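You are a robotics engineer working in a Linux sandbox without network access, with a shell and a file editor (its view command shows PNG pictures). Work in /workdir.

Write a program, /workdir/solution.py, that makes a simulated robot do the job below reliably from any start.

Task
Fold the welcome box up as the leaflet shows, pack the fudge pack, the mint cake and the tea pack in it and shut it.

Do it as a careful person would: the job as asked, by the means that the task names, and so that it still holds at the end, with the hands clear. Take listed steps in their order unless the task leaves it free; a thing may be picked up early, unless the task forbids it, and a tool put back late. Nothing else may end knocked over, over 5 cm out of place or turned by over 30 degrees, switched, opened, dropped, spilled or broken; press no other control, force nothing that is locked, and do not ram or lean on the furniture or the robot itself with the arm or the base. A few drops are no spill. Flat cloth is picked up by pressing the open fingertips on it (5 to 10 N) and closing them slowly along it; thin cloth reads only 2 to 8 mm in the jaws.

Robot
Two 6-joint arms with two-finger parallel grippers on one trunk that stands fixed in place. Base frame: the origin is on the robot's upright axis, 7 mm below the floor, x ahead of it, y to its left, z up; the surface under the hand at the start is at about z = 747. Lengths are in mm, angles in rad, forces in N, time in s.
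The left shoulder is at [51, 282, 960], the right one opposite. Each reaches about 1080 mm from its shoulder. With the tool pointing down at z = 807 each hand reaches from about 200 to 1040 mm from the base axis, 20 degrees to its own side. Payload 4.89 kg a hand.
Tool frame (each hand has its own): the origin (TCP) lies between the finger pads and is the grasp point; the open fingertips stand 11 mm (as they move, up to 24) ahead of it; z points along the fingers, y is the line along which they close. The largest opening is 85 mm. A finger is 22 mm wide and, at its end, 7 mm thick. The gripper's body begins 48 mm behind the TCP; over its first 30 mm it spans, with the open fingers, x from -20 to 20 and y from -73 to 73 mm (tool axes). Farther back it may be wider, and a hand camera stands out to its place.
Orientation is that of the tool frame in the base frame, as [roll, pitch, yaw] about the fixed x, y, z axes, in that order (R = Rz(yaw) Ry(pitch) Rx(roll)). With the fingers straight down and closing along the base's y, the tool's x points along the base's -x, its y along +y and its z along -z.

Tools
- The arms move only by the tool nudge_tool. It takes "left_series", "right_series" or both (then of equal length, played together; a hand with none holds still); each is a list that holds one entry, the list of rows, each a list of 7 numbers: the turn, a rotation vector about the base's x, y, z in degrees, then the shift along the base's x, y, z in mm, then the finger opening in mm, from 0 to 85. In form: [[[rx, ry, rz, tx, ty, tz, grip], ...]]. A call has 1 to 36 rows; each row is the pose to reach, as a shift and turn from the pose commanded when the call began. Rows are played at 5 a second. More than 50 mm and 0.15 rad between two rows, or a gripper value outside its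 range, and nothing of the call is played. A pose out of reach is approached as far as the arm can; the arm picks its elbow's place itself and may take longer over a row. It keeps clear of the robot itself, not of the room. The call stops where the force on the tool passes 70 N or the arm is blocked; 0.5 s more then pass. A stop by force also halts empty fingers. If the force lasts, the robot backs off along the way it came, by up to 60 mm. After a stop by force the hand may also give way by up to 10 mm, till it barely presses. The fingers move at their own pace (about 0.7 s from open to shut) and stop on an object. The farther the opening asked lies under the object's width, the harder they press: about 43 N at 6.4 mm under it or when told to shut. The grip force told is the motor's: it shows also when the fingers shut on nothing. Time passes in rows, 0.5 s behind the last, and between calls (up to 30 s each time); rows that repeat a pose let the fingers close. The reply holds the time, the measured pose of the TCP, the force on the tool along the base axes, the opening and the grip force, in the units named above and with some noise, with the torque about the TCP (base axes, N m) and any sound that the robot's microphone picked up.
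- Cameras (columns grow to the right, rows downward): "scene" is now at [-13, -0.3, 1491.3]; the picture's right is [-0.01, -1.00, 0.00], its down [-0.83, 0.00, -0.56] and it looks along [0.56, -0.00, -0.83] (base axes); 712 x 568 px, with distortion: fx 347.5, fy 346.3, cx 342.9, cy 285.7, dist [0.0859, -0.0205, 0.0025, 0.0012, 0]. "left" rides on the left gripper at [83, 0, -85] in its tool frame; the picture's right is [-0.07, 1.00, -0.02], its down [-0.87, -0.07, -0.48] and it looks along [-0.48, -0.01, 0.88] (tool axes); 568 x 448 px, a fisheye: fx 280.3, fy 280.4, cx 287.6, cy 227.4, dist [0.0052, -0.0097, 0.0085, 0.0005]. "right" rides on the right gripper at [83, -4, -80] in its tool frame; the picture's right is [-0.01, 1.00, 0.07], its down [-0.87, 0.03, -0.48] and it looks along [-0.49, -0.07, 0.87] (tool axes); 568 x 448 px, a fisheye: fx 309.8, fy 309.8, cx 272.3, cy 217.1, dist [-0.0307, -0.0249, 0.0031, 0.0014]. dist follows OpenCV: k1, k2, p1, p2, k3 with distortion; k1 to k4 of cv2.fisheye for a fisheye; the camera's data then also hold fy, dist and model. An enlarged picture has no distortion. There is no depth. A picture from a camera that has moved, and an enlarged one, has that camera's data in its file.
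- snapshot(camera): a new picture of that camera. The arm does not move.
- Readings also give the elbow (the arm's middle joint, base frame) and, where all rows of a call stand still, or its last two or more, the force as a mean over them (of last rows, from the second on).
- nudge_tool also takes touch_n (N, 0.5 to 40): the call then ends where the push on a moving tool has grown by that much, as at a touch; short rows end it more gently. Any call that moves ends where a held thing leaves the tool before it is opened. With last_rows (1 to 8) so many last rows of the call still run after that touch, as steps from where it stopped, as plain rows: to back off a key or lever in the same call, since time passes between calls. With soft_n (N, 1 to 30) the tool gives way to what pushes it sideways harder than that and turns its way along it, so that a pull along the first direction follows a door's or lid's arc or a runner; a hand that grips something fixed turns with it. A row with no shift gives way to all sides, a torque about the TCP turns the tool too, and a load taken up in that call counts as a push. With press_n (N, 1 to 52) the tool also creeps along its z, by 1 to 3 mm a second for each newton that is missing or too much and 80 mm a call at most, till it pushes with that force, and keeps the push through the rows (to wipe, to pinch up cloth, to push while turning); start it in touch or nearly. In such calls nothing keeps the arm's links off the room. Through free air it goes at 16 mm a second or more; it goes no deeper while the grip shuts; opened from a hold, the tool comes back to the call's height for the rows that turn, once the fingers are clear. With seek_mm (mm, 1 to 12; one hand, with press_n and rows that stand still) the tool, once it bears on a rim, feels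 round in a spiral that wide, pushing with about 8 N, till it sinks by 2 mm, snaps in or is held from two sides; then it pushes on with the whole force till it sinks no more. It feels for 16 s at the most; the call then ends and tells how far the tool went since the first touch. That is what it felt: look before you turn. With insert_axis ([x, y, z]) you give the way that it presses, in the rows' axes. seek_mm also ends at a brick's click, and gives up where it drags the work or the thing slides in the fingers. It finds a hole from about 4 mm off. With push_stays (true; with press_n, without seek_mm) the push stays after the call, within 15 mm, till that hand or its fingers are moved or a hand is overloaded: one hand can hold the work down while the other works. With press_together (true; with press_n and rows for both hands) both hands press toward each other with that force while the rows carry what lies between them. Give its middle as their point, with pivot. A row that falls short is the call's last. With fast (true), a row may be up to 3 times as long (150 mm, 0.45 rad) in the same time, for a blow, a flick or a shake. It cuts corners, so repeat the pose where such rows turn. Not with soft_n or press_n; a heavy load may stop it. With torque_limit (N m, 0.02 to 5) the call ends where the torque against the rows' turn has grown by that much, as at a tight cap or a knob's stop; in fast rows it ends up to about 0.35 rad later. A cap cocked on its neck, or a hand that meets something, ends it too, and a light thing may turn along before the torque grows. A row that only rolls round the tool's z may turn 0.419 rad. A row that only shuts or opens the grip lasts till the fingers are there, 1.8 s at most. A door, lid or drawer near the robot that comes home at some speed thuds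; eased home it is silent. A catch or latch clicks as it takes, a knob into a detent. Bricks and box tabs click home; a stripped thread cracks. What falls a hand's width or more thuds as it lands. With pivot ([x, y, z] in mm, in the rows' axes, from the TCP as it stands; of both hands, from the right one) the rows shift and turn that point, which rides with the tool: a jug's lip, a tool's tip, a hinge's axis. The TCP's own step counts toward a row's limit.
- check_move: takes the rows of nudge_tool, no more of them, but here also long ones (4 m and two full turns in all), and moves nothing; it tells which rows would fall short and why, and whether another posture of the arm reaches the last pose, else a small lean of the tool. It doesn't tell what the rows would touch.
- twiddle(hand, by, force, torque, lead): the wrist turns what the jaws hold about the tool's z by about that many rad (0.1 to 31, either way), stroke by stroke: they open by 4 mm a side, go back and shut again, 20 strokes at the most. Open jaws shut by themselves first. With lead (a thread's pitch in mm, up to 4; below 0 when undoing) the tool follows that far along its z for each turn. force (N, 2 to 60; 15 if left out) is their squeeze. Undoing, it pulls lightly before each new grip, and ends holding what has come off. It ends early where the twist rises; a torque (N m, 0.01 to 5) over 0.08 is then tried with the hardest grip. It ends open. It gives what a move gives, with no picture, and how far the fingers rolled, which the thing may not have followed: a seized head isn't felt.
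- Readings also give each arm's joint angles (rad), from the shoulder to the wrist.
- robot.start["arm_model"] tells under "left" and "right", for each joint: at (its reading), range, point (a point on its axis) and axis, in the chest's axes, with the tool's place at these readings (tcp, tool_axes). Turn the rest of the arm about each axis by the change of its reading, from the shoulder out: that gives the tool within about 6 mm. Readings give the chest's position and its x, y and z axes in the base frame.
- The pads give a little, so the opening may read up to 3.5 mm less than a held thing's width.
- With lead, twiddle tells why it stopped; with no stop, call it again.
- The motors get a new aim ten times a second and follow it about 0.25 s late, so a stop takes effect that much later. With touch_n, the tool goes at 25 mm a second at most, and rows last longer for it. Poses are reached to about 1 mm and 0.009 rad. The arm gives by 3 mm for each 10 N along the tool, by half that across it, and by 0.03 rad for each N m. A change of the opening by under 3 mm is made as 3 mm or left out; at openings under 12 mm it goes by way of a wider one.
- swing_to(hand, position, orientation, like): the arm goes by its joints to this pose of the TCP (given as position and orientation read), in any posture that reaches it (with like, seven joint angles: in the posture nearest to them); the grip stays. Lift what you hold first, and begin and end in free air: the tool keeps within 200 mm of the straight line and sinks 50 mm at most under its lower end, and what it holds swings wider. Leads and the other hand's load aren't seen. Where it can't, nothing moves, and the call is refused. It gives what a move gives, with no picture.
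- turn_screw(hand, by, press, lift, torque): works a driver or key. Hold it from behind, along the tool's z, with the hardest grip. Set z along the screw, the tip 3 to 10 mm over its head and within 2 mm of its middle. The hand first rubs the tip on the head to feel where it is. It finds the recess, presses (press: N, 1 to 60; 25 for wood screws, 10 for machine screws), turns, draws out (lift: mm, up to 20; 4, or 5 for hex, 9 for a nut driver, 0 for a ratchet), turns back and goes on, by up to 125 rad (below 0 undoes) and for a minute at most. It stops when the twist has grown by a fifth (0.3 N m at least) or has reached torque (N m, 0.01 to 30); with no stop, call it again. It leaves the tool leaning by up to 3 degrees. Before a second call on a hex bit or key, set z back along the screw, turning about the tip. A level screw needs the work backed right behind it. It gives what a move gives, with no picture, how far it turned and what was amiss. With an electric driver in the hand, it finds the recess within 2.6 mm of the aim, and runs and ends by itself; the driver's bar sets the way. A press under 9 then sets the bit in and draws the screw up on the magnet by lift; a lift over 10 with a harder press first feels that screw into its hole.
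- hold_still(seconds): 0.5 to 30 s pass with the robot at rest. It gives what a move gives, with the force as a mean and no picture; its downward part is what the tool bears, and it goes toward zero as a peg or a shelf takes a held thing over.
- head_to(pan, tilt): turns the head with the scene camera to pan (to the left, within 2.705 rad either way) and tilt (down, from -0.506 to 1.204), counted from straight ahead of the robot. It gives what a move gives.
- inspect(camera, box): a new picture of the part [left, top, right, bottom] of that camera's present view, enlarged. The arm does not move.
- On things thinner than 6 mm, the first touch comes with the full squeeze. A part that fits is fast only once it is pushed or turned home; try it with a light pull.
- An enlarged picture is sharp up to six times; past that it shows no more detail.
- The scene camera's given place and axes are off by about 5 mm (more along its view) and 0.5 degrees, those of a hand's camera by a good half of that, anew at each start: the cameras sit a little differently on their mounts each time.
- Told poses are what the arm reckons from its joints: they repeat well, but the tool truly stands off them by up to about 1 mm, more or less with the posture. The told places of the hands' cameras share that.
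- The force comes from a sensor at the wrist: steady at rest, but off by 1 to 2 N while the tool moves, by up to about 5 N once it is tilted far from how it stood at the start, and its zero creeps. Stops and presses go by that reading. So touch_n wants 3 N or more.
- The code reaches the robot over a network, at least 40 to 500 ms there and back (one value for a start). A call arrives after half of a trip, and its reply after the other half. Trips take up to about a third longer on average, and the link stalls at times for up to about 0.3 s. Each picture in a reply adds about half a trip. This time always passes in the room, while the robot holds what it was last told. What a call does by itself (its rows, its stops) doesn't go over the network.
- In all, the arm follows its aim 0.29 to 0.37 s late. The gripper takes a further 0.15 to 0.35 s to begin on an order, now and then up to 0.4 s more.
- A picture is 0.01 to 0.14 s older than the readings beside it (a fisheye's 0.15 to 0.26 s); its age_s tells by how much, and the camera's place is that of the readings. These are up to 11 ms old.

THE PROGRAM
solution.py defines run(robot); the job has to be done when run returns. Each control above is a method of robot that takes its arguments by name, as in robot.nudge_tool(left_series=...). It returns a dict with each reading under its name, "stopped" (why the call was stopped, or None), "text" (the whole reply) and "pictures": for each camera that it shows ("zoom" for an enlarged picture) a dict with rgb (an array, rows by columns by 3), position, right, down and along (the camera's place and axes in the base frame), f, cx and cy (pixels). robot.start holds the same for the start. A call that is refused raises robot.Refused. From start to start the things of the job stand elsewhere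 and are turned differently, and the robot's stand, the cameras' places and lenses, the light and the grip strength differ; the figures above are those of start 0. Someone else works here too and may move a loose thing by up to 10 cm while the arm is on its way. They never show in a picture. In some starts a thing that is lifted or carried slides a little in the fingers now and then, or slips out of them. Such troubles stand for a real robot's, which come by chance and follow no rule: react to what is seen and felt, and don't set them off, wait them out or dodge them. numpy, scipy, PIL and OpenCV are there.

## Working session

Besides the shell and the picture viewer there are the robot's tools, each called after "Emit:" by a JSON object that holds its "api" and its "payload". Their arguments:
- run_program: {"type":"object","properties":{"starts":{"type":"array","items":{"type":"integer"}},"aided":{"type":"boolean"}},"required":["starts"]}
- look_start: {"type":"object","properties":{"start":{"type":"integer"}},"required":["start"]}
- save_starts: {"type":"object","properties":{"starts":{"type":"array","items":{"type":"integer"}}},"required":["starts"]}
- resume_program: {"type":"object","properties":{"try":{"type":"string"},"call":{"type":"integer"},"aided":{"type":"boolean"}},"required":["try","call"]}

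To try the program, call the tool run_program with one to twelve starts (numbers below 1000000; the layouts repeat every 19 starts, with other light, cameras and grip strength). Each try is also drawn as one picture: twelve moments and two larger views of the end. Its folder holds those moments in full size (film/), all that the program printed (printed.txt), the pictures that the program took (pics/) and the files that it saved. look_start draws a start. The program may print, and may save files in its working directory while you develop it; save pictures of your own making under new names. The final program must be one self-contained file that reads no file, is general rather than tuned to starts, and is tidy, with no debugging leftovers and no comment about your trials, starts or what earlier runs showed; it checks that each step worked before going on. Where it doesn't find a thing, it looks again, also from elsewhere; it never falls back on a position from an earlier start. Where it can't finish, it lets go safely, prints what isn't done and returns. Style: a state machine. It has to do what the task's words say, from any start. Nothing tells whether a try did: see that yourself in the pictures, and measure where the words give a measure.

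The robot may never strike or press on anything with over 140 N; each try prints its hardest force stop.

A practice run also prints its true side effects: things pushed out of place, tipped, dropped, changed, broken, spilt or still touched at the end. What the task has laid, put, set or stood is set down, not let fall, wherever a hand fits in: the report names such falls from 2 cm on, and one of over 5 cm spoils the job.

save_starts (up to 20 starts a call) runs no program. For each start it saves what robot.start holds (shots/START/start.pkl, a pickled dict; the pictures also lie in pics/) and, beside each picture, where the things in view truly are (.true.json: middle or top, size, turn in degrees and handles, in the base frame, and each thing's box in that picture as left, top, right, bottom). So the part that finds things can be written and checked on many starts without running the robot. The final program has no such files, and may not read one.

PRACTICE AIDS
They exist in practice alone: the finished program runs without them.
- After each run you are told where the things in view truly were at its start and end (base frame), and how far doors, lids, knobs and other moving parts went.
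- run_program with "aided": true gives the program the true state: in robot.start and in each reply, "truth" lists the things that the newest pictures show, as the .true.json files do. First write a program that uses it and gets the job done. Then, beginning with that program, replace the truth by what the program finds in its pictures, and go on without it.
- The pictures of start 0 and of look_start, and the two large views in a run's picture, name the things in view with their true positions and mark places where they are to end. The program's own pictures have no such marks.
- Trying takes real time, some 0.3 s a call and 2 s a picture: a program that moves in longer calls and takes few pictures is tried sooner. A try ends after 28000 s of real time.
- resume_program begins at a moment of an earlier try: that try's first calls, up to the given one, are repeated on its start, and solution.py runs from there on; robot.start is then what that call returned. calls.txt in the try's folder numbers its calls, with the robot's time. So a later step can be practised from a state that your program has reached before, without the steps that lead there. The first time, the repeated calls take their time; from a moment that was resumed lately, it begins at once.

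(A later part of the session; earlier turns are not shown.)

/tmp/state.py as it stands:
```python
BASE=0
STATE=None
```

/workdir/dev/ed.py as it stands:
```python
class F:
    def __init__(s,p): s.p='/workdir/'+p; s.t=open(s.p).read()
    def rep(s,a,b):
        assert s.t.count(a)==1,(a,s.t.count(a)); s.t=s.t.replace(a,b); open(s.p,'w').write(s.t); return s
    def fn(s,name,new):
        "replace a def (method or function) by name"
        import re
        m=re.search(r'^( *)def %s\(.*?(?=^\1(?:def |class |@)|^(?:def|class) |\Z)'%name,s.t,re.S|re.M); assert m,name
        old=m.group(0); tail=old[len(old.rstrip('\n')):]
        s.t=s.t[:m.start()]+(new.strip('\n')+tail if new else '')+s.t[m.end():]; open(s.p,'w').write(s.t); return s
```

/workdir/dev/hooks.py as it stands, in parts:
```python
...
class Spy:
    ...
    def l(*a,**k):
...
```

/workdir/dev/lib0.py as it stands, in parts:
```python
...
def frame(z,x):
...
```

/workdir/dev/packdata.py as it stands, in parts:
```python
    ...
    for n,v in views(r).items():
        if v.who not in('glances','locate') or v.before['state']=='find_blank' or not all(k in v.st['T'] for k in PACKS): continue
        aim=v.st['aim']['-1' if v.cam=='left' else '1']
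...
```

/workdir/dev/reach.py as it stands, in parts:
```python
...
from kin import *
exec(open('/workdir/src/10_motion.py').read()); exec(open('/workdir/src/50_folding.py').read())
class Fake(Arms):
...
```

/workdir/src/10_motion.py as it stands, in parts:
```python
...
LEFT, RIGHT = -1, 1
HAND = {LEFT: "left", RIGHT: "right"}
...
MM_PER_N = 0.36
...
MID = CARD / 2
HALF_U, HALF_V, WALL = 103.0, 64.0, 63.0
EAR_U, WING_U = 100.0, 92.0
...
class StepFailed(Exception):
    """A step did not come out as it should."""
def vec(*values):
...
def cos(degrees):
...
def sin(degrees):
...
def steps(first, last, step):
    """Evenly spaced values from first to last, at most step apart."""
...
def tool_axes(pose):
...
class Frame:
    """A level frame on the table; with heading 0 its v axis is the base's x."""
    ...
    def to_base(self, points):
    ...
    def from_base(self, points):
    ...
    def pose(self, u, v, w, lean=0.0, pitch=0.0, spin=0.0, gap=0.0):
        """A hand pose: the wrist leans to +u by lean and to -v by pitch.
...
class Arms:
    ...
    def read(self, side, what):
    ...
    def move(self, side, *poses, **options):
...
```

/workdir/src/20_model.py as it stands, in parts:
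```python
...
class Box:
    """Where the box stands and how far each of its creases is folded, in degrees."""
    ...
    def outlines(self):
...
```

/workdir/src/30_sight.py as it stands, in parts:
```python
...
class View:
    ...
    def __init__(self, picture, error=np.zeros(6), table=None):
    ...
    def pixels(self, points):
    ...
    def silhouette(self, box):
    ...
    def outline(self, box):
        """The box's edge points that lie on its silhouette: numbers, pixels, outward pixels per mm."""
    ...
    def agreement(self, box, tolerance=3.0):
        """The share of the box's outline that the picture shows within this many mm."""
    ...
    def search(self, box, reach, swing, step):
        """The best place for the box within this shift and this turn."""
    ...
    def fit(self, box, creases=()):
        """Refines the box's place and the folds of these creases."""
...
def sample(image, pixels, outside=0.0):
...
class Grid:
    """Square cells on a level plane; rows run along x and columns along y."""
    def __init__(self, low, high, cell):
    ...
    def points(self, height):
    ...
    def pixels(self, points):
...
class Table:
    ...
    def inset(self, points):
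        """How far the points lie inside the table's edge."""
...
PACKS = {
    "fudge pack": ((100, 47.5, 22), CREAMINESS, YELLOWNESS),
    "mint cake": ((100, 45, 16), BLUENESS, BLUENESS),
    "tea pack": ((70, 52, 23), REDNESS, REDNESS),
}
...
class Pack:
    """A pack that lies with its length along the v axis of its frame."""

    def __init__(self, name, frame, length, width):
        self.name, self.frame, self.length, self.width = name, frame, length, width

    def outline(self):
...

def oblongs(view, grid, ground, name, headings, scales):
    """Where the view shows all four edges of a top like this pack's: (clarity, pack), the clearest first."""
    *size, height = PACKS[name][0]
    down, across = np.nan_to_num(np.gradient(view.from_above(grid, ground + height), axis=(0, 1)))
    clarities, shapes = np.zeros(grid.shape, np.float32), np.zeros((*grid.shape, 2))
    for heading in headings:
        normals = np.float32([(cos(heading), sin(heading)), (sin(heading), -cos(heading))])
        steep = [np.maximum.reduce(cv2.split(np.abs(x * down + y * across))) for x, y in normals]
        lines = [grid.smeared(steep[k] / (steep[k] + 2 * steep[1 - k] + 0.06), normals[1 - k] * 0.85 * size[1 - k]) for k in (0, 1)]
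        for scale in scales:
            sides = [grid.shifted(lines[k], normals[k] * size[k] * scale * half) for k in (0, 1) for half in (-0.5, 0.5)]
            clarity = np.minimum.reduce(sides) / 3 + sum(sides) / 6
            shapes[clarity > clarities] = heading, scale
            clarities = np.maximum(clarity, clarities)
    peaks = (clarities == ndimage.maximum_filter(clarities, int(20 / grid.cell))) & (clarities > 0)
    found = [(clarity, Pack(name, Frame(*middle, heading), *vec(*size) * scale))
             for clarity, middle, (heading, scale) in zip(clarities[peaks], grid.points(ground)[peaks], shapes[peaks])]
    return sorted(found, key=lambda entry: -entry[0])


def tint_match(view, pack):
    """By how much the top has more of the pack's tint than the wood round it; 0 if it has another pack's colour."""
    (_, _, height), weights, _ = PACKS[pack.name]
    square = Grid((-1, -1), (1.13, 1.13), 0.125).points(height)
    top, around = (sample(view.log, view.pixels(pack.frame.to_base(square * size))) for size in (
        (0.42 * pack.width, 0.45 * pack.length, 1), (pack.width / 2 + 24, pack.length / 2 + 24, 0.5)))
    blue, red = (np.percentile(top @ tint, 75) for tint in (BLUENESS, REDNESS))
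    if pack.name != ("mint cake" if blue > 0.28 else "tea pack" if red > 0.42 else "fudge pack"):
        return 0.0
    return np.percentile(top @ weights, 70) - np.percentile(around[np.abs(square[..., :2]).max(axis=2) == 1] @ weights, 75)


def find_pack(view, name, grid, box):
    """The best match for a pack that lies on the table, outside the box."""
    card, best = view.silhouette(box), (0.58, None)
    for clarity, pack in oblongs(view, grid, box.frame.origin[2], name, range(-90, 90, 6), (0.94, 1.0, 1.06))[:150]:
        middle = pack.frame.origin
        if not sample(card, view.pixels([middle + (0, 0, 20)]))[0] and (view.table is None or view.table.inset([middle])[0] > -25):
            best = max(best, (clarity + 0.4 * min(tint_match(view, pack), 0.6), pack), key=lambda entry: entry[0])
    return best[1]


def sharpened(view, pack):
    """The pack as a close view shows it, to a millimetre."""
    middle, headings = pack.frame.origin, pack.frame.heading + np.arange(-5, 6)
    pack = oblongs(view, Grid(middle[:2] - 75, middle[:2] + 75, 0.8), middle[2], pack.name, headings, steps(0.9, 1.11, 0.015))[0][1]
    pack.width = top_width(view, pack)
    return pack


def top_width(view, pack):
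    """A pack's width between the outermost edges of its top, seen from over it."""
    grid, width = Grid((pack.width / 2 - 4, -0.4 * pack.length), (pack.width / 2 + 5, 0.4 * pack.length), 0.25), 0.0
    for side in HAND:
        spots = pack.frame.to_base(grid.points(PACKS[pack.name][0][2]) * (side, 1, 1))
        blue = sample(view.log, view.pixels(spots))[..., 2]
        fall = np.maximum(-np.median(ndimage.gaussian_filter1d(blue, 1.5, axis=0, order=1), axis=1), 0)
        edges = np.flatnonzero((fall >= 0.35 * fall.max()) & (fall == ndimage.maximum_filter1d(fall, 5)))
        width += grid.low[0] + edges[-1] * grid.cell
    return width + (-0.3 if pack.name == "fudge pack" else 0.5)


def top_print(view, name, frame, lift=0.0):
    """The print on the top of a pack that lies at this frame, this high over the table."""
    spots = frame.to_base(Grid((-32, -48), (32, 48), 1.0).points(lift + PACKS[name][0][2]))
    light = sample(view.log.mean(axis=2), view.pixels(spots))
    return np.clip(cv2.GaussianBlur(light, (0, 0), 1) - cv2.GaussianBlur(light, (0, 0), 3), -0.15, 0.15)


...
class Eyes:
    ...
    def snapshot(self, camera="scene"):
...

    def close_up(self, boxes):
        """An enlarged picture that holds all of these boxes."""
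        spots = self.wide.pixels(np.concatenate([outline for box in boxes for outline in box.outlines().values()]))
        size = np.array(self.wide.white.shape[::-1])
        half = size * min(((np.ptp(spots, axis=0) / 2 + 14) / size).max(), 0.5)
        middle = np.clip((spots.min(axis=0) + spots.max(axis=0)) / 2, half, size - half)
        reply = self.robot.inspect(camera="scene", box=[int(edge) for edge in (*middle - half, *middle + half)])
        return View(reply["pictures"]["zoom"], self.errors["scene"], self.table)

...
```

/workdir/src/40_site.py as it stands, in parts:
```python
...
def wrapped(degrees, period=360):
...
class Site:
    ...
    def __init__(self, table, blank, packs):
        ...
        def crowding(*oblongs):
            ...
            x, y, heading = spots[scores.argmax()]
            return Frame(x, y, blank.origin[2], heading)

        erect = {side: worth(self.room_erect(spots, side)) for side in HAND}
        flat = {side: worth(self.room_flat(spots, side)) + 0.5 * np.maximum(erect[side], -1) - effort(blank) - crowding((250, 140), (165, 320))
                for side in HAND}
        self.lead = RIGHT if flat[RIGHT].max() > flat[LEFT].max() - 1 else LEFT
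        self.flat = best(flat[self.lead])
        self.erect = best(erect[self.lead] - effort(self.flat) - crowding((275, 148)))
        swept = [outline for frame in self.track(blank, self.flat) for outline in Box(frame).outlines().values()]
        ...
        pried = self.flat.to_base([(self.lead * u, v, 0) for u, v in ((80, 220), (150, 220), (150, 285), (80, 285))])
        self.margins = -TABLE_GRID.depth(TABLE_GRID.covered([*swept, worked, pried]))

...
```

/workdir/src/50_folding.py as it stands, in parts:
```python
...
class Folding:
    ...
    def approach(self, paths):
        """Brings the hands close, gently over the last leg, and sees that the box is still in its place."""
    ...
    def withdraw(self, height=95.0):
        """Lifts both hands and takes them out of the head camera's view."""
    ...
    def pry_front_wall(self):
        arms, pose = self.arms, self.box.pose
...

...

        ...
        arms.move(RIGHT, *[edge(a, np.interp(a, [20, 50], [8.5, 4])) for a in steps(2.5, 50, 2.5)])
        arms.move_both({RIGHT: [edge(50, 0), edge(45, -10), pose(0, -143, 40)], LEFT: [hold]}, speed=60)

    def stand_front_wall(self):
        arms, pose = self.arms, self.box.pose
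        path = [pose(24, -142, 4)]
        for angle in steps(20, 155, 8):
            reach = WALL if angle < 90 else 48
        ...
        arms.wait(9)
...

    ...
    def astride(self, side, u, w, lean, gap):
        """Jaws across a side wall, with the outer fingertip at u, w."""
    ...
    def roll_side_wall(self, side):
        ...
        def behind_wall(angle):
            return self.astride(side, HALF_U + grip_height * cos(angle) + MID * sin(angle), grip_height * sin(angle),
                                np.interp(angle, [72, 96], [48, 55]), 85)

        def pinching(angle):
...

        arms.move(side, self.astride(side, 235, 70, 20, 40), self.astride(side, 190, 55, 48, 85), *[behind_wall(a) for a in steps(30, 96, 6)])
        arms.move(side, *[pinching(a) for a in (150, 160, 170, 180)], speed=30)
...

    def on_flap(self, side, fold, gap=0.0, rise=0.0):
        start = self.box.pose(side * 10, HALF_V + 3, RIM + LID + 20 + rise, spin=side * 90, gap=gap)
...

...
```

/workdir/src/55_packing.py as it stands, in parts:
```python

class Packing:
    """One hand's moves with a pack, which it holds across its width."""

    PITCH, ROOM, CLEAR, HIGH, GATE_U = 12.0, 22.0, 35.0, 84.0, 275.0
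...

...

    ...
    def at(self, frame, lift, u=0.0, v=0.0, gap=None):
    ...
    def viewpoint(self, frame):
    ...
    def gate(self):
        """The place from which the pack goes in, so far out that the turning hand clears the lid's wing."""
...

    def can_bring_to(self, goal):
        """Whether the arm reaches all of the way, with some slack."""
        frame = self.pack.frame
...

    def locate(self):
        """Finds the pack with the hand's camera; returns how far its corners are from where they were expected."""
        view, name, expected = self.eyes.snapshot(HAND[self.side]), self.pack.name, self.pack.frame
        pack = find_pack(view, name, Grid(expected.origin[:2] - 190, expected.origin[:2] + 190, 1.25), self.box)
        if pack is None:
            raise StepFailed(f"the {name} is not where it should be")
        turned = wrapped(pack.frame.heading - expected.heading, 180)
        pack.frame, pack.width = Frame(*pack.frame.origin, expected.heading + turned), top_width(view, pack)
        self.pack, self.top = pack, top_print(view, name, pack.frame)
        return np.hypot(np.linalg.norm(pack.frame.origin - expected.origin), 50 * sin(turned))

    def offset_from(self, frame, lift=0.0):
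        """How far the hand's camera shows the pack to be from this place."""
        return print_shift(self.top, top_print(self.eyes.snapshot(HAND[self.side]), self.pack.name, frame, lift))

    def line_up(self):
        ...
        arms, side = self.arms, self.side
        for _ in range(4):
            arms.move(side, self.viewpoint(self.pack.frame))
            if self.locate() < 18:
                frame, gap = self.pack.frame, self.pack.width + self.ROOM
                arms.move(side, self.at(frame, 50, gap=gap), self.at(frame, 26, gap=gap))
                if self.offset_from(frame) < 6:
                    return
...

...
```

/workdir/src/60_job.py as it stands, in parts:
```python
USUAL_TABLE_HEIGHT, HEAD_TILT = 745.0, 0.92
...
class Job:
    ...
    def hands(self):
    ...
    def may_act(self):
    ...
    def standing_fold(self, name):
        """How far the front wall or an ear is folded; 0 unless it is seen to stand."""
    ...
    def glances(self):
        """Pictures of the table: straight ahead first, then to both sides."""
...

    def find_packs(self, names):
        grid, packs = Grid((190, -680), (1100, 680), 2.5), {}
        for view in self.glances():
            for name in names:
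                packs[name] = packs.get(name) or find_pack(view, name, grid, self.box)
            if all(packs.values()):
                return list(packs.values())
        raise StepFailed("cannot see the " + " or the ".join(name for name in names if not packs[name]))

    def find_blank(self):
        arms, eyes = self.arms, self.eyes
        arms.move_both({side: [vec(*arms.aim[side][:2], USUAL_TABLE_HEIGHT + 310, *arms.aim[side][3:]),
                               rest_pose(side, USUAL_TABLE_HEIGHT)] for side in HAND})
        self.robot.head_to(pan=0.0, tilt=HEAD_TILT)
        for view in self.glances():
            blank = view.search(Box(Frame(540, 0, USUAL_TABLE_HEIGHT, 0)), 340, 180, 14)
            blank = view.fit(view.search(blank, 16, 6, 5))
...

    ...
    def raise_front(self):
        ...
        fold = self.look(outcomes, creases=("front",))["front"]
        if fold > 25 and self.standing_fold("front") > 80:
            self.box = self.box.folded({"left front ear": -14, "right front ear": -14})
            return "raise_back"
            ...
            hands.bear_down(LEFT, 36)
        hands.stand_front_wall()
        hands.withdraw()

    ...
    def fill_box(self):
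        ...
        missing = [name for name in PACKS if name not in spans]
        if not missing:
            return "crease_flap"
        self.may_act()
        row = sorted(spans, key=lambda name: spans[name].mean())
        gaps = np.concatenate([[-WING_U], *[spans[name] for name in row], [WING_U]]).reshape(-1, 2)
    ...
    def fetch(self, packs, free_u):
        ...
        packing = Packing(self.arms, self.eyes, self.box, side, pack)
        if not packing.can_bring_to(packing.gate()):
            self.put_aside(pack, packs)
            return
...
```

```bash
cd /workdir
python3 - <<'E'
exec(open('dev/ed.py').read())
F('src/30_sight.py').rep('''    def __init__(self, name, frame, length, width):
        self.name, self.frame, self.length, self.width = name, frame, length, width
''','''    def __init__(self, name, frame, size, clarity):
        self.name, self.frame, self.clarity = name, frame, clarity
        self.length, self.width, self.height = size

    def surroundings(self, reach, cell):
        return Grid(self.frame.origin[:2] - reach, self.frame.origin[:2] + reach, cell)
''').rep('''def oblongs(view, grid, ground, name, headings, scales):
    """Where the view shows all four edges of a top like this pack's: (clarity, pack), the clearest first."""
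    *size, height = PACKS[name][0]
''','''def oblongs(view, grid, ground, name, size, headings, scales):
    """Packs of about this size wherever the view shows four edges of a top, the clearest first."""
    *size, height = size
''').rep('''    found = [(clarity, Pack(name, Frame(*middle, heading), *vec(*size) * scale))
''','''    found = [Pack(name, Frame(*middle, heading), (*vec(*size) * scale, height), clarity)
''').rep("key=lambda entry: -entry[0])","key=lambda pack: -pack.clarity)").rep('''    (_, _, height), weights, _ = PACKS[pack.name]
    square = Grid((-1, -1), (1.13, 1.13), 0.125).points(height)
''','''    weights, square = PACKS[pack.name][1], Grid((-1, -1), (1.13, 1.13), 0.125).points(pack.height)
''').fn('find_pack','''def find_pack(view, name, grid, box, on_edge=False):
    """The best match for a pack that lies on the table, outside the box."""
    size, card, matches = vec(*PACKS[name][0])[[0, 2, 1] if on_edge else ...], view.silhouette(box), {}
    for pack in oblongs(view, grid, box.frame.origin[2], name, size, range(-90, 90, 6), (0.94, 1.0, 1.06))[:150]:
        top = pack.frame.to_base([(0, 0, pack.height)])
        outside = not sample(card, view.pixels(top))[0] and (view.table is None or view.table.inset(top)[0] > -25)
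        if outside and (tint := tint_match(view, pack)) > 0.2:
            matches[pack] = pack.clarity + 0.3 * min(tint, 0.6)
    return max(matches, key=matches.get, default=None)
''').fn('sharpened','''def sharpened(view, pack):
    """The pack as a view from just over it shows it, to a millimetre."""
    pack = oblongs(view, pack.surroundings(75, 0.8), pack.frame.origin[2], pack.name, (pack.length, pack.width, pack.height),
                   pack.frame.heading + np.arange(-5, 6), steps(0.93, 1.07, 0.015))[0]
    pack.width = top_width(view, pack)
    return pack
''').rep("grid.points(PACKS[pack.name][0][2])","grid.points(pack.height)").rep('''def top_print(view, name, frame, lift=0.0):
    """The print on the top of a pack that lies at this frame, this high over the table."""
    spots = frame.to_base(Grid((-32, -48), (32, 48), 1.0).points(lift + PACKS[name][0][2]))
''','''def top_print(view, frame, level):
    """The print on a pack's top that is at this frame, this high over the table."""
    spots = frame.to_base(Grid((-32, -48), (32, 48), 1.0).points(level))
''').rep('''    def close_up(self, boxes):
        """An enlarged picture that holds all of these boxes."""
        spots = self.wide.pixels(np.concatenate([outline for box in boxes for outline in box.outlines().values()]))
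''','''    def close_up(self, boxes):
        return self.zoom(np.concatenate([outline for box in boxes for outline in box.outlines().values()]), 14)

    def zoom(self, points, margin):
        """An enlarged picture that holds all of these points."""
        spots = self.wide.pixels(points)
''').rep("/ 2 + 14) / size)","/ 2 + margin) / size)")
F('src/55_packing.py').fn('locate','''    def locate(self):
        """Finds the pack with the hand's camera; returns how far its corners are from where they were expected."""
        view, name, expected = self.eyes.snapshot(HAND[self.side]), self.pack.name, self.pack.frame
        pack = find_pack(view, name, self.pack.surroundings(190, 2), self.box, self.pack.height > self.pack.width)
        if pack is None or pack.clarity < 0.4:
            raise StepFailed(f"the {name} is not where it should be")
        pack = sharpened(view, pack)
        turned = wrapped(pack.frame.heading - expected.heading, 180)
        pack.frame = Frame(*pack.frame.origin, expected.heading + turned)
        self.pack, self.top = pack, top_print(view, pack.frame, pack.height)
        return np.hypot(np.linalg.norm(pack.frame.origin - expected.origin), 50 * sin(turned))
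''').rep("self.pack.name, frame, lift))","frame, lift + self.pack.height))").rep("self.at(frame, 50, gap=gap), self.at(frame, 26, gap=gap))","*[self.at(frame, self.pack.height + rise, gap=gap) for rise in (30, 6)])")
F('src/60_job.py').fn('glances','''    def scan(self, found_in):
        """Looks straight ahead, and then to both sides until found_in is true of a view."""
        found = found_in(self.eyes.snapshot())
        for pan in (0.35, -0.35):
            if not found:
                self.robot.head_to(pan=pan, tilt=HEAD_TILT)
                found = found_in(self.eyes.snapshot())
                self.robot.head_to(pan=0.0, tilt=HEAD_TILT)
                self.eyes.snapshot()
        return found

    def peek(self, side):
        """A hand camera's view of what the lid hides from the head."""
        self.arms.move(side, self.box.frame.pose(side * 290, 0, 290, spin=side * 90), self.box.frame.pose(side * 190, 170, 290, spin=side * 90))
        view = self.eyes.snapshot(HAND[side])
        self.hands.withdraw()
        return view
''').fn('find_packs','''    def find_packs(self, names):
        packs = {}

        def found_in(view):
            for on_edge, name in itertools.product((False, True), names):
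                pack = name not in packs and find_pack(view, name, Grid((230, -680), (1080, 680), 2.5), self.box, on_edge)
                if pack and pack.clarity < 0.57 and view is self.eyes.wide:
                    pack = find_pack(self.eyes.zoom(pack.outline(), 35), name, pack.surroundings(110, 1.5), self.box, on_edge)
                if pack and pack.clarity > 0.45:
                    packs[name] = pack
            return len(packs) == len(names)

        if self.scan(found_in) or any(found_in(self.peek(side)) for side in HAND):
            return [packs[name] for name in names]
        raise StepFailed("cannot see the " + " or the ".join(name for name in names if name not in packs))
''').rep('''        for view in self.glances():
            blank = view.search(Box(Frame(540, 0, USUAL_TABLE_HEIGHT, 0)), 340, 180, 14)
            blank = view.fit(view.search(blank, 16, 6, 5))
            if view.agreement(blank, 9) > 0.7:
                break
        else:
            raise StepFailed("cannot see the blank")
''','''        if not self.scan(self.spot_blank):
            raise StepFailed("cannot see the blank")
        blank = self.box
''').rep('''    def find_blank(self):
''','''    def spot_blank(self, view):
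        blank = view.search(Box(Frame(540, 0, USUAL_TABLE_HEIGHT, 0)), 340, 180, 14)
        blank = view.fit(view.search(blank, 16, 6, 5))
        self.box = blank if view.agreement(blank, 9) > 0.7 else None
        return self.box is not None

    def find_blank(self):
''').rep('''        if fold > 25 and self.standing_fold("front") > 80:
''','''        if fold > 25 and self.standing_fold("front") > (85.3 if self.tries["front wall"] < 2 else 80):
''').rep('''        hands.stand_front_wall()
''','''        hands.stand_front_wall(161 if fold > 70 else 155)
        self.tries["front wall"] += 1
''')
F('src/50_folding.py').rep("def stand_front_wall(self):","def stand_front_wall(self, overfold):").rep("steps(20, 155, 8)","steps(20, overfold, 8)").rep("pose(0, -143, 40)], LEFT: [hold]}","pose(0, -143, 40)], LEFT: [(hold + brace) / 2]}").rep('''            return self.astride(side, HALF_U + grip_height * cos(angle) + MID * sin(angle), grip_height * sin(angle),
                                np.interp(angle, [72, 96], [48, 55]), 85)
''','''            return self.astride(side, HALF_U + 36 * cos(angle) + MID * sin(angle), 36 * sin(angle), np.interp(angle, [72, 96], [48, 54]), 85)
''').rep("steps(30, 96, 6)","steps(30, 95, 6)")
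F('src/40_site.py').rep("crowding((275, 148)))","crowding((275, 148), (205, 280)))").rep('''        pried = ''','''        hidden = self.erect.to_base([(-215, 135, 0), (215, 135, 0), (195, 270, 0), (130, 380, 0), (-130, 380, 0), (-195, 270, 0)])
        pried = ''').rep("[*swept, worked, pried]","[*swept, worked, hidden, pried]")
E
sed -i "s/v.who not in('glances','locate')/v.who not in('glances','scan','locate')/" dev/packdata.py
cat dev/sites.py; cat src/20_model.py | sed -n 40,87p
```

```text
exec(open('/workdir/dev/vis.py').read())
ims=[]
for s in map(int,sys.argv[1:]):
    runs=sorted(glob.glob(f'/workdir/runs/0[6-9][1-9]_start{s}'))
    if runs:
        v=[v for v in views(runs[-1].split('/')[-1]).values() if v.before['state']=='choose_site'][0]; box=boxof(v); z=box.frame.origin[2]
        ps=[find_pack(v,n,Grid((190, -680), (1100, 680),2.5),box) for n in PACKS]
    else:
        st,T=load(s); v=View(st['pictures']['scene']); b=T['welcome box']; z=b['foot_top_z'][0]
        box=v.fit(v.search(Box(Frame(*b['centre'][:2],z,b['yaw']+90)),16,6,5))
        ps=[Pack(n,Frame(*T[n]['centre'][:2],z,wrapped(T[n]['yaw'],180)),*T[n]['size'][:2]) for n in PACKS]
    tb=Table(v,box,ps); S=Site(tb,box.frame,ps); sp=lambda f:np.array([[*f.origin[:2],f.heading]])
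    o=np.nan_to_num(np.exp(v.from_above(TABLE_GRID,z))-10).clip(0,255).astype('uint8')
    def draw(P,c): cv2.polylines(o,[TABLE_GRID.pixels(P).astype('int32')],1,c)
    for P in Box(S.flat).outlines().values(): draw(P,(255,0,255))
    draw(Box(S.erect).outlines()['floor'],(0,0,255)); out=[]
    for p in sorted(ps,key=lambda p:-np.linalg.norm(p.frame.origin-S.erect.origin)):
        if S.is_in_the_way(p):
            a=p.frame.origin; side=S.hand_for(p) if hasattr(S,'hand_for') else (1 if S.erect.from_base(a)[0]>0 else -1)
            p.frame=Frame(*S.place_aside(p,side,[q for q in ps if q is not p]),p.frame.heading); draw(p.outline(),(255,255,0)); draw([a,p.frame.origin],(255,255,0)); out.append('%s(%d,%d)%s'%(p.name[0],*p.frame.origin[:2],'!!'*int(S.is_in_the_way(p))))
    print(s,sp(box.frame)[0].astype(int),S.lead,sp(S.flat)[0].astype(int),S.room_flat(sp(S.flat),S.lead),sp(S.erect)[0].astype(int),S.room_erect(sp(S.erect),S.lead),*out)
    o[np.abs(tb.insets)<5]=(0,255,0); o[np.abs(tb.clearances)<5]=(255,0,0); o=o[::-1,::-1].copy(); cv2.putText(o,str(s),(5,20),0,.6,(255,255,0),2); ims.append(o)
sheet([cv2.resize(i,None,fx=.9,fy=.9,interpolation=3) for i in ims],5)
    for a, b in zip(corners, np.roll(corners, -1, axis=0)):
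        length = np.linalg.norm(b - a)
        count = int(length / spacing - 0.3)
        points += [a + (b - a) * (k + 0.5) / count for k in range(count)]
        normals += [sense * vec(b[1] - a[1], a[0] - b[0]) / length] * count
    return np.array(points), np.array(normals)


PANELS = box_panels()
BORDERS = {name: border(panel[3]) for name, panel in PANELS.items()}


class Box:
    """Where the box stands and how far each of its creases is folded, in degrees."""

    def __init__(self, frame, folds=None):
        self.frame = frame
        self.folds = {name: 0.0 for name in PANELS} | (folds or {})

    def folded(self, folds):
        return Box(self.frame, self.folds | folds)

    def moved(self, dx, dy, turned, dz=0.0):
        return Box(Frame(*self.frame.origin + vec(dx, dy, dz), self.frame.heading + turned), self.folds)

    def placements(self):
        """Axes and origin that take each panel from the flat drawing to the base frame."""
        placed = {None: (self.frame.axes, self.frame.to_base([0, 0, MID]))}
        for name, (parent, hinge, (out_u, out_v), _) in PANELS.items():
            axes, origin = placed[parent]
            cross = np.array([[0, 0, -out_u], [0, 0, -out_v], [out_u, out_v, 0]])
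            fold = np.eye(3) + sin(self.folds[name]) * cross + (1 - cos(self.folds[name])) * cross @ cross
            placed[name] = axes @ fold, origin + axes @ (np.eye(3) - fold)[:, :2] @ hinge
        return placed

    def outlines(self):
        placed = self.placements()
        return {name: panel[3] @ placed[name][0][:, :2].T + placed[name][1] for name, panel in PANELS.items()}

    def edges(self, eye):
        """Round the face that each panel turns to the eye: rows of [point, outward, along]."""
        placed, rows = self.placements(), []
        for name, (spots, outward) in BORDERS.items():
            axes, origin = placed[name]
            face = axes[:, 2] * MID * np.sign((eye - origin) @ axes[:, 2])
            plane = axes[:, :2].T
            rows.append(np.stack([spots @ plane + origin + face, outward @ plane, outward[:, ::-1] * (1, -1) @ plane], 1))
        return np.concatenate(rows)
```

```bash
cd /workdir && python3 - <<'E'
exec(open('dev/ed.py').read())
F('src/30_sight.py').fn('find_pack','''def find_pack(view, name, grid, box):
    """The best match for a pack that lies on the table outside the box, flat or else on its narrow side."""
    (length, width, height), card, matches = PACKS[name][0], view.silhouette(box), {}
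    for size, handicap in (((length, width, height), 0.0), ((length, height, width), 0.12)):
        for pack in oblongs(view, grid, box.frame.origin[2], name, size, range(-90, 90, 6), (0.94, 1.0, 1.06))[:150]:
            top = pack.frame.to_base([(0, 0, pack.height)])
            outside = not sample(card, view.pixels(top))[0] and (view.table is None or view.table.inset(top)[0] > -25)
            if outside and (tint := tint_match(view, pack)) > 0.2:
                matches[pack] = pack.clarity + 0.3 * min(tint, 0.6) - handicap
        if any(pack.clarity > 0.45 for pack in matches):
            break
    return max(matches, key=matches.get, default=None)
''')
F('src/55_packing.py').rep(", self.box, self.pack.height > self.pack.width)",", self.box)").rep('''    def can_bring_to(self, goal):
''','''    def is_by_box(self):
        """Whether the hand would touch the standing box while it takes the pack."""
        poses = (self.viewpoint(self.pack.frame), self.at(self.pack.frame, 50), self.at(self.pack.frame, 0))
        balls = self.box.frame.from_base([pose[:3] + HAND_BALLS[:, :3] @ tool_axes(pose).T for pose in poses])
        rooms = [np.linalg.norm(np.maximum(np.abs(balls - middle) - half, 0), axis=2) - HAND_BALLS[:, 3] for middle, half in BOX_BLOCKS]
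        return self.box.folds["back"] > 45 and np.min(rooms) < 0

    def can_bring_to(self, goal):
''').rep('''

class Packing:''','''

# The hand as balls [x, y, z from the fingertips, radius]; the tray and its upright lid as blocks (middle, half sizes).
HAND_BALLS = np.array([(0, side * y, z, radius) for side in HAND for y, z, radius in ((40, -12, 13), (46, -55, 22), (42, -90, 25))]
                      + [(0, 0, -140, 42), (83, 0, -105, 34), (-45, 0, -175, 35)], float)
BOX_BLOCKS = (((0, 0, 33), (104, 66, 33)), ((0, 65, 123), (147, 8, 123)))


class Packing:''').rep('''        for _ in range(4):
            arms.move(side, self.viewpoint(self.pack.frame))
            if self.locate() < 18:
''','''        for _ in range(4):
            if self.is_by_box():
                raise StepFailed(f"the {self.pack.name} lies too near the box")
            arms.move(side, self.viewpoint(self.pack.frame))
            if self.locate() < 18:
''')
F('src/50_folding.py').rep('''    def on_flap(self''','''    def drag_pack(self, side, u, v, end_u, lean=0.0, pitch=0.0):
        """A fingertip on a pack's top draws it along."""
        def finger(at_u, w):
            return self.box.pose(at_u, v, w, lean=lean, pitch=pitch, spin=side * 90)

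        arms = self.arms
        self.approach({side: [finger(side * 240, 150), finger(u, 100), finger(u, 75)]})
        if not arms.move(side, finger(u, 10), touch_n=3.5):
            raise StepFailed("no pack under the finger")
        level = self.box.from_base(arms.aim[side][:3])[2] - 4 * MM_PER_N
        arms.move(side, finger(u, level), finger(end_u, level), finger(end_u, level + 15), speed=60)
        self.withdraw()

    def on_flap(self''')
F('src/60_job.py').rep("for on_edge, name in itertools.product((False, True), names):","for name in names:").rep("2.5), self.box, on_edge)","2.5), self.box)").rep("1.5), self.box, on_edge)","1.5), self.box)").rep('''        if not packing.can_bring_to(packing.gate()):
''','''        if packing.is_by_box():
            u, v, _ = self.box.frame.from_base(pack.frame.origin)
            self.hands.drag_pack(side, u, v, side * max(side * u + 60, 240), side * 20, np.interp(v, [-90, 60, 70], [10, 20, -30]))
            return
        if not packing.can_bring_to(packing.gate()):
''').rep('''        if not missing:
            return "crease_flap"
        self.may_act()
''','''        for name, span in spans.items():
            side = RIGHT if span.mean() > 0 else LEFT
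            if (side * span).min() + self.widths[name] > WING_U + 1 and self.tries[f"{name} from the wall"] < 2:
                self.may_act()
                self.tries[f"{name} from the wall"] += 1
                self.hands.drag_pack(side, span.mean(), 0, span.mean() - side * 11, pitch=8)
                return None
        if not missing:
            return "crease_flap"
        self.may_act()
''')
E
sed -i "s/\*T\[n\]\['size'\]\[:2\])/T[n]['size'],1)/; s/0\[6-9\]\[1-9\]_start/06[348]_start/" dev/sites.py; python3 dev/sites.py $(seq 0 18); grep -h -E "^#    [fmt] \[" runs/06[348]_start*/printed.txt | tr -d '[]' | awk '{n=$2; a=$3;b=$4;u=$5; s=(u>0)?1:-1; inner=(s>0)?a:-b; outer=(s>0)?b:-a; if(u*s>45) print n, u*s-inner, outer-u*s, u*s}' | python3 -c "
import sys,numpy as np
R=[l.split() for l in sys.stdin]
for k in 'fm': print(k,np.percentile([[float(x) for x in r[1:]] for r in R if r[0]==k],[0,5,50,95,100],axis=0).T.round(1))"
```

```text
0 [429 -17 -17] 1 [455 -20  -9] [10.] [570  20   0] [10.]
1 [414  41  10] -1 [395  80   0] [10.] [550   0   0] [4.9] t(578,-336)
2 [414  36  20] 1 [445  40 -12] [8.1] [560  40   6] [5.5] t(426,-308)
3 [461  44   3] 1 [500  40   3] [10.] [575  40   0] [8.3] t(786,-244)
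4 [523 -20   9] 1 [550 -20   3] [10.] [570   0   0] [10.] t(830,-276) f(486,340)
5 [ 386 -141  -11] 1 [ 440 -140    0] [10.] [580 -80  -9] [9.9]
6 [674 -28  10] 1 [645 -40 -12] [10.] [645 -20 -15] [10.] t(886,-352)
7 [585 -42  -7] 1 [585 -40  -3] [10.] [570 -20   0] [10.] m(854,-292)
8 [564 -34  32] 1 [570  20   0] [10.] [570   0   0] [10.] m(870,-268) f(602,-336)
9 [568  29  18] 1 [590  20  -3] [9.9] [575  40   0] [8.3] f(666,380)
10 [482 159  75] -1 [425 160   0] [10.] [565  40   3] [8.3] m(426,524) t(606,-296)
11 [ 444 -151   27] 1 [440 -80   0] [10.] [560 -20   0] [8.1]
12 [384  83  -5] -1 [390  80   0] [10.] [540  40   0] [2.1] m(558,-300)
13 [584  77 -17] 1 [595  20  -6] [10.] [595  20  -6] [10.] m(530,-316)
14 [685  76  -7] 1 [ 690 -160  -18] [9.3] [ 690 -160  -18] [9.3] f(802,-496) t(578,-480)
15 [572 145   0] 1 [590  20  -3] [9.9] [600  40  -6] [8.] t(778,-264)
16 [512  -1   2] 1 [540  20   3] [10.] [570   0   0] [10.] f(742,-328) t(854,-272)
17 [420  80 -36] -1 [395 160   0] [10.] [545  40   0] [3.6] t(610,-300)
18 [622  21 -25] 1 [580  20  -3] [10.] [580  20  -3] [10.]
f [[17.9 20.  22.8 24.8 25.1]
 [20.7 21.4 30.8 34.4 34.8]
 [60.2 60.6 62.5 66.4 68.7]]
m [[19.5 20.7 23.1 25.8 26.6]
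 [16.3 17.5 21.  23.1 30.4]
 [55.6 60.4 62.4 65.5 66.7]]
```

```bash
cd /workdir && sh dev/build.sh && python3 -c "import ast;ast.parse(open('solution.py').read())" && wc -l src/*.py solution.py && cat dev/build.sh dev/main.py
```

```text
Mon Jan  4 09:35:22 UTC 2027
   201 src/10_motion.py
    87 src/20_model.py
   409 src/30_sight.py
   107 src/40_site.py
   410 src/50_folding.py
   160 src/55_packing.py
   387 src/60_job.py
  1869 solution.py
  3630 total
cd /workdir
python3 - "$@" <<'P' > /tmp/state.py
import sys,json,glob,base64,os,re
if len(sys.argv)>2:
    d=glob.glob(f'runs/{sys.argv[1]}')[0]
    print('BASE=%s\nSTATE=%r'%(sys.argv[2],json.load(open(d+'/states.json'))[sys.argv[2]]))
    if os.path.exists(d+'/site.npz'): print('MAPS=%r'%base64.b64encode(open(d+'/site.npz','rb').read()))
    else: print(*re.findall(r'^MAPS=.*',open(d+'/solution.py').read(),re.M))
else: print('BASE=0\nSTATE=None')
P
cat src/*.py dev/hooks.py /tmp/state.py dev/main.py > solution.py; python3 -m py_compile solution.py; date
ORACLE=False
def main(j): j.run(STATE['state'] if STATE else 'find_blank')
```

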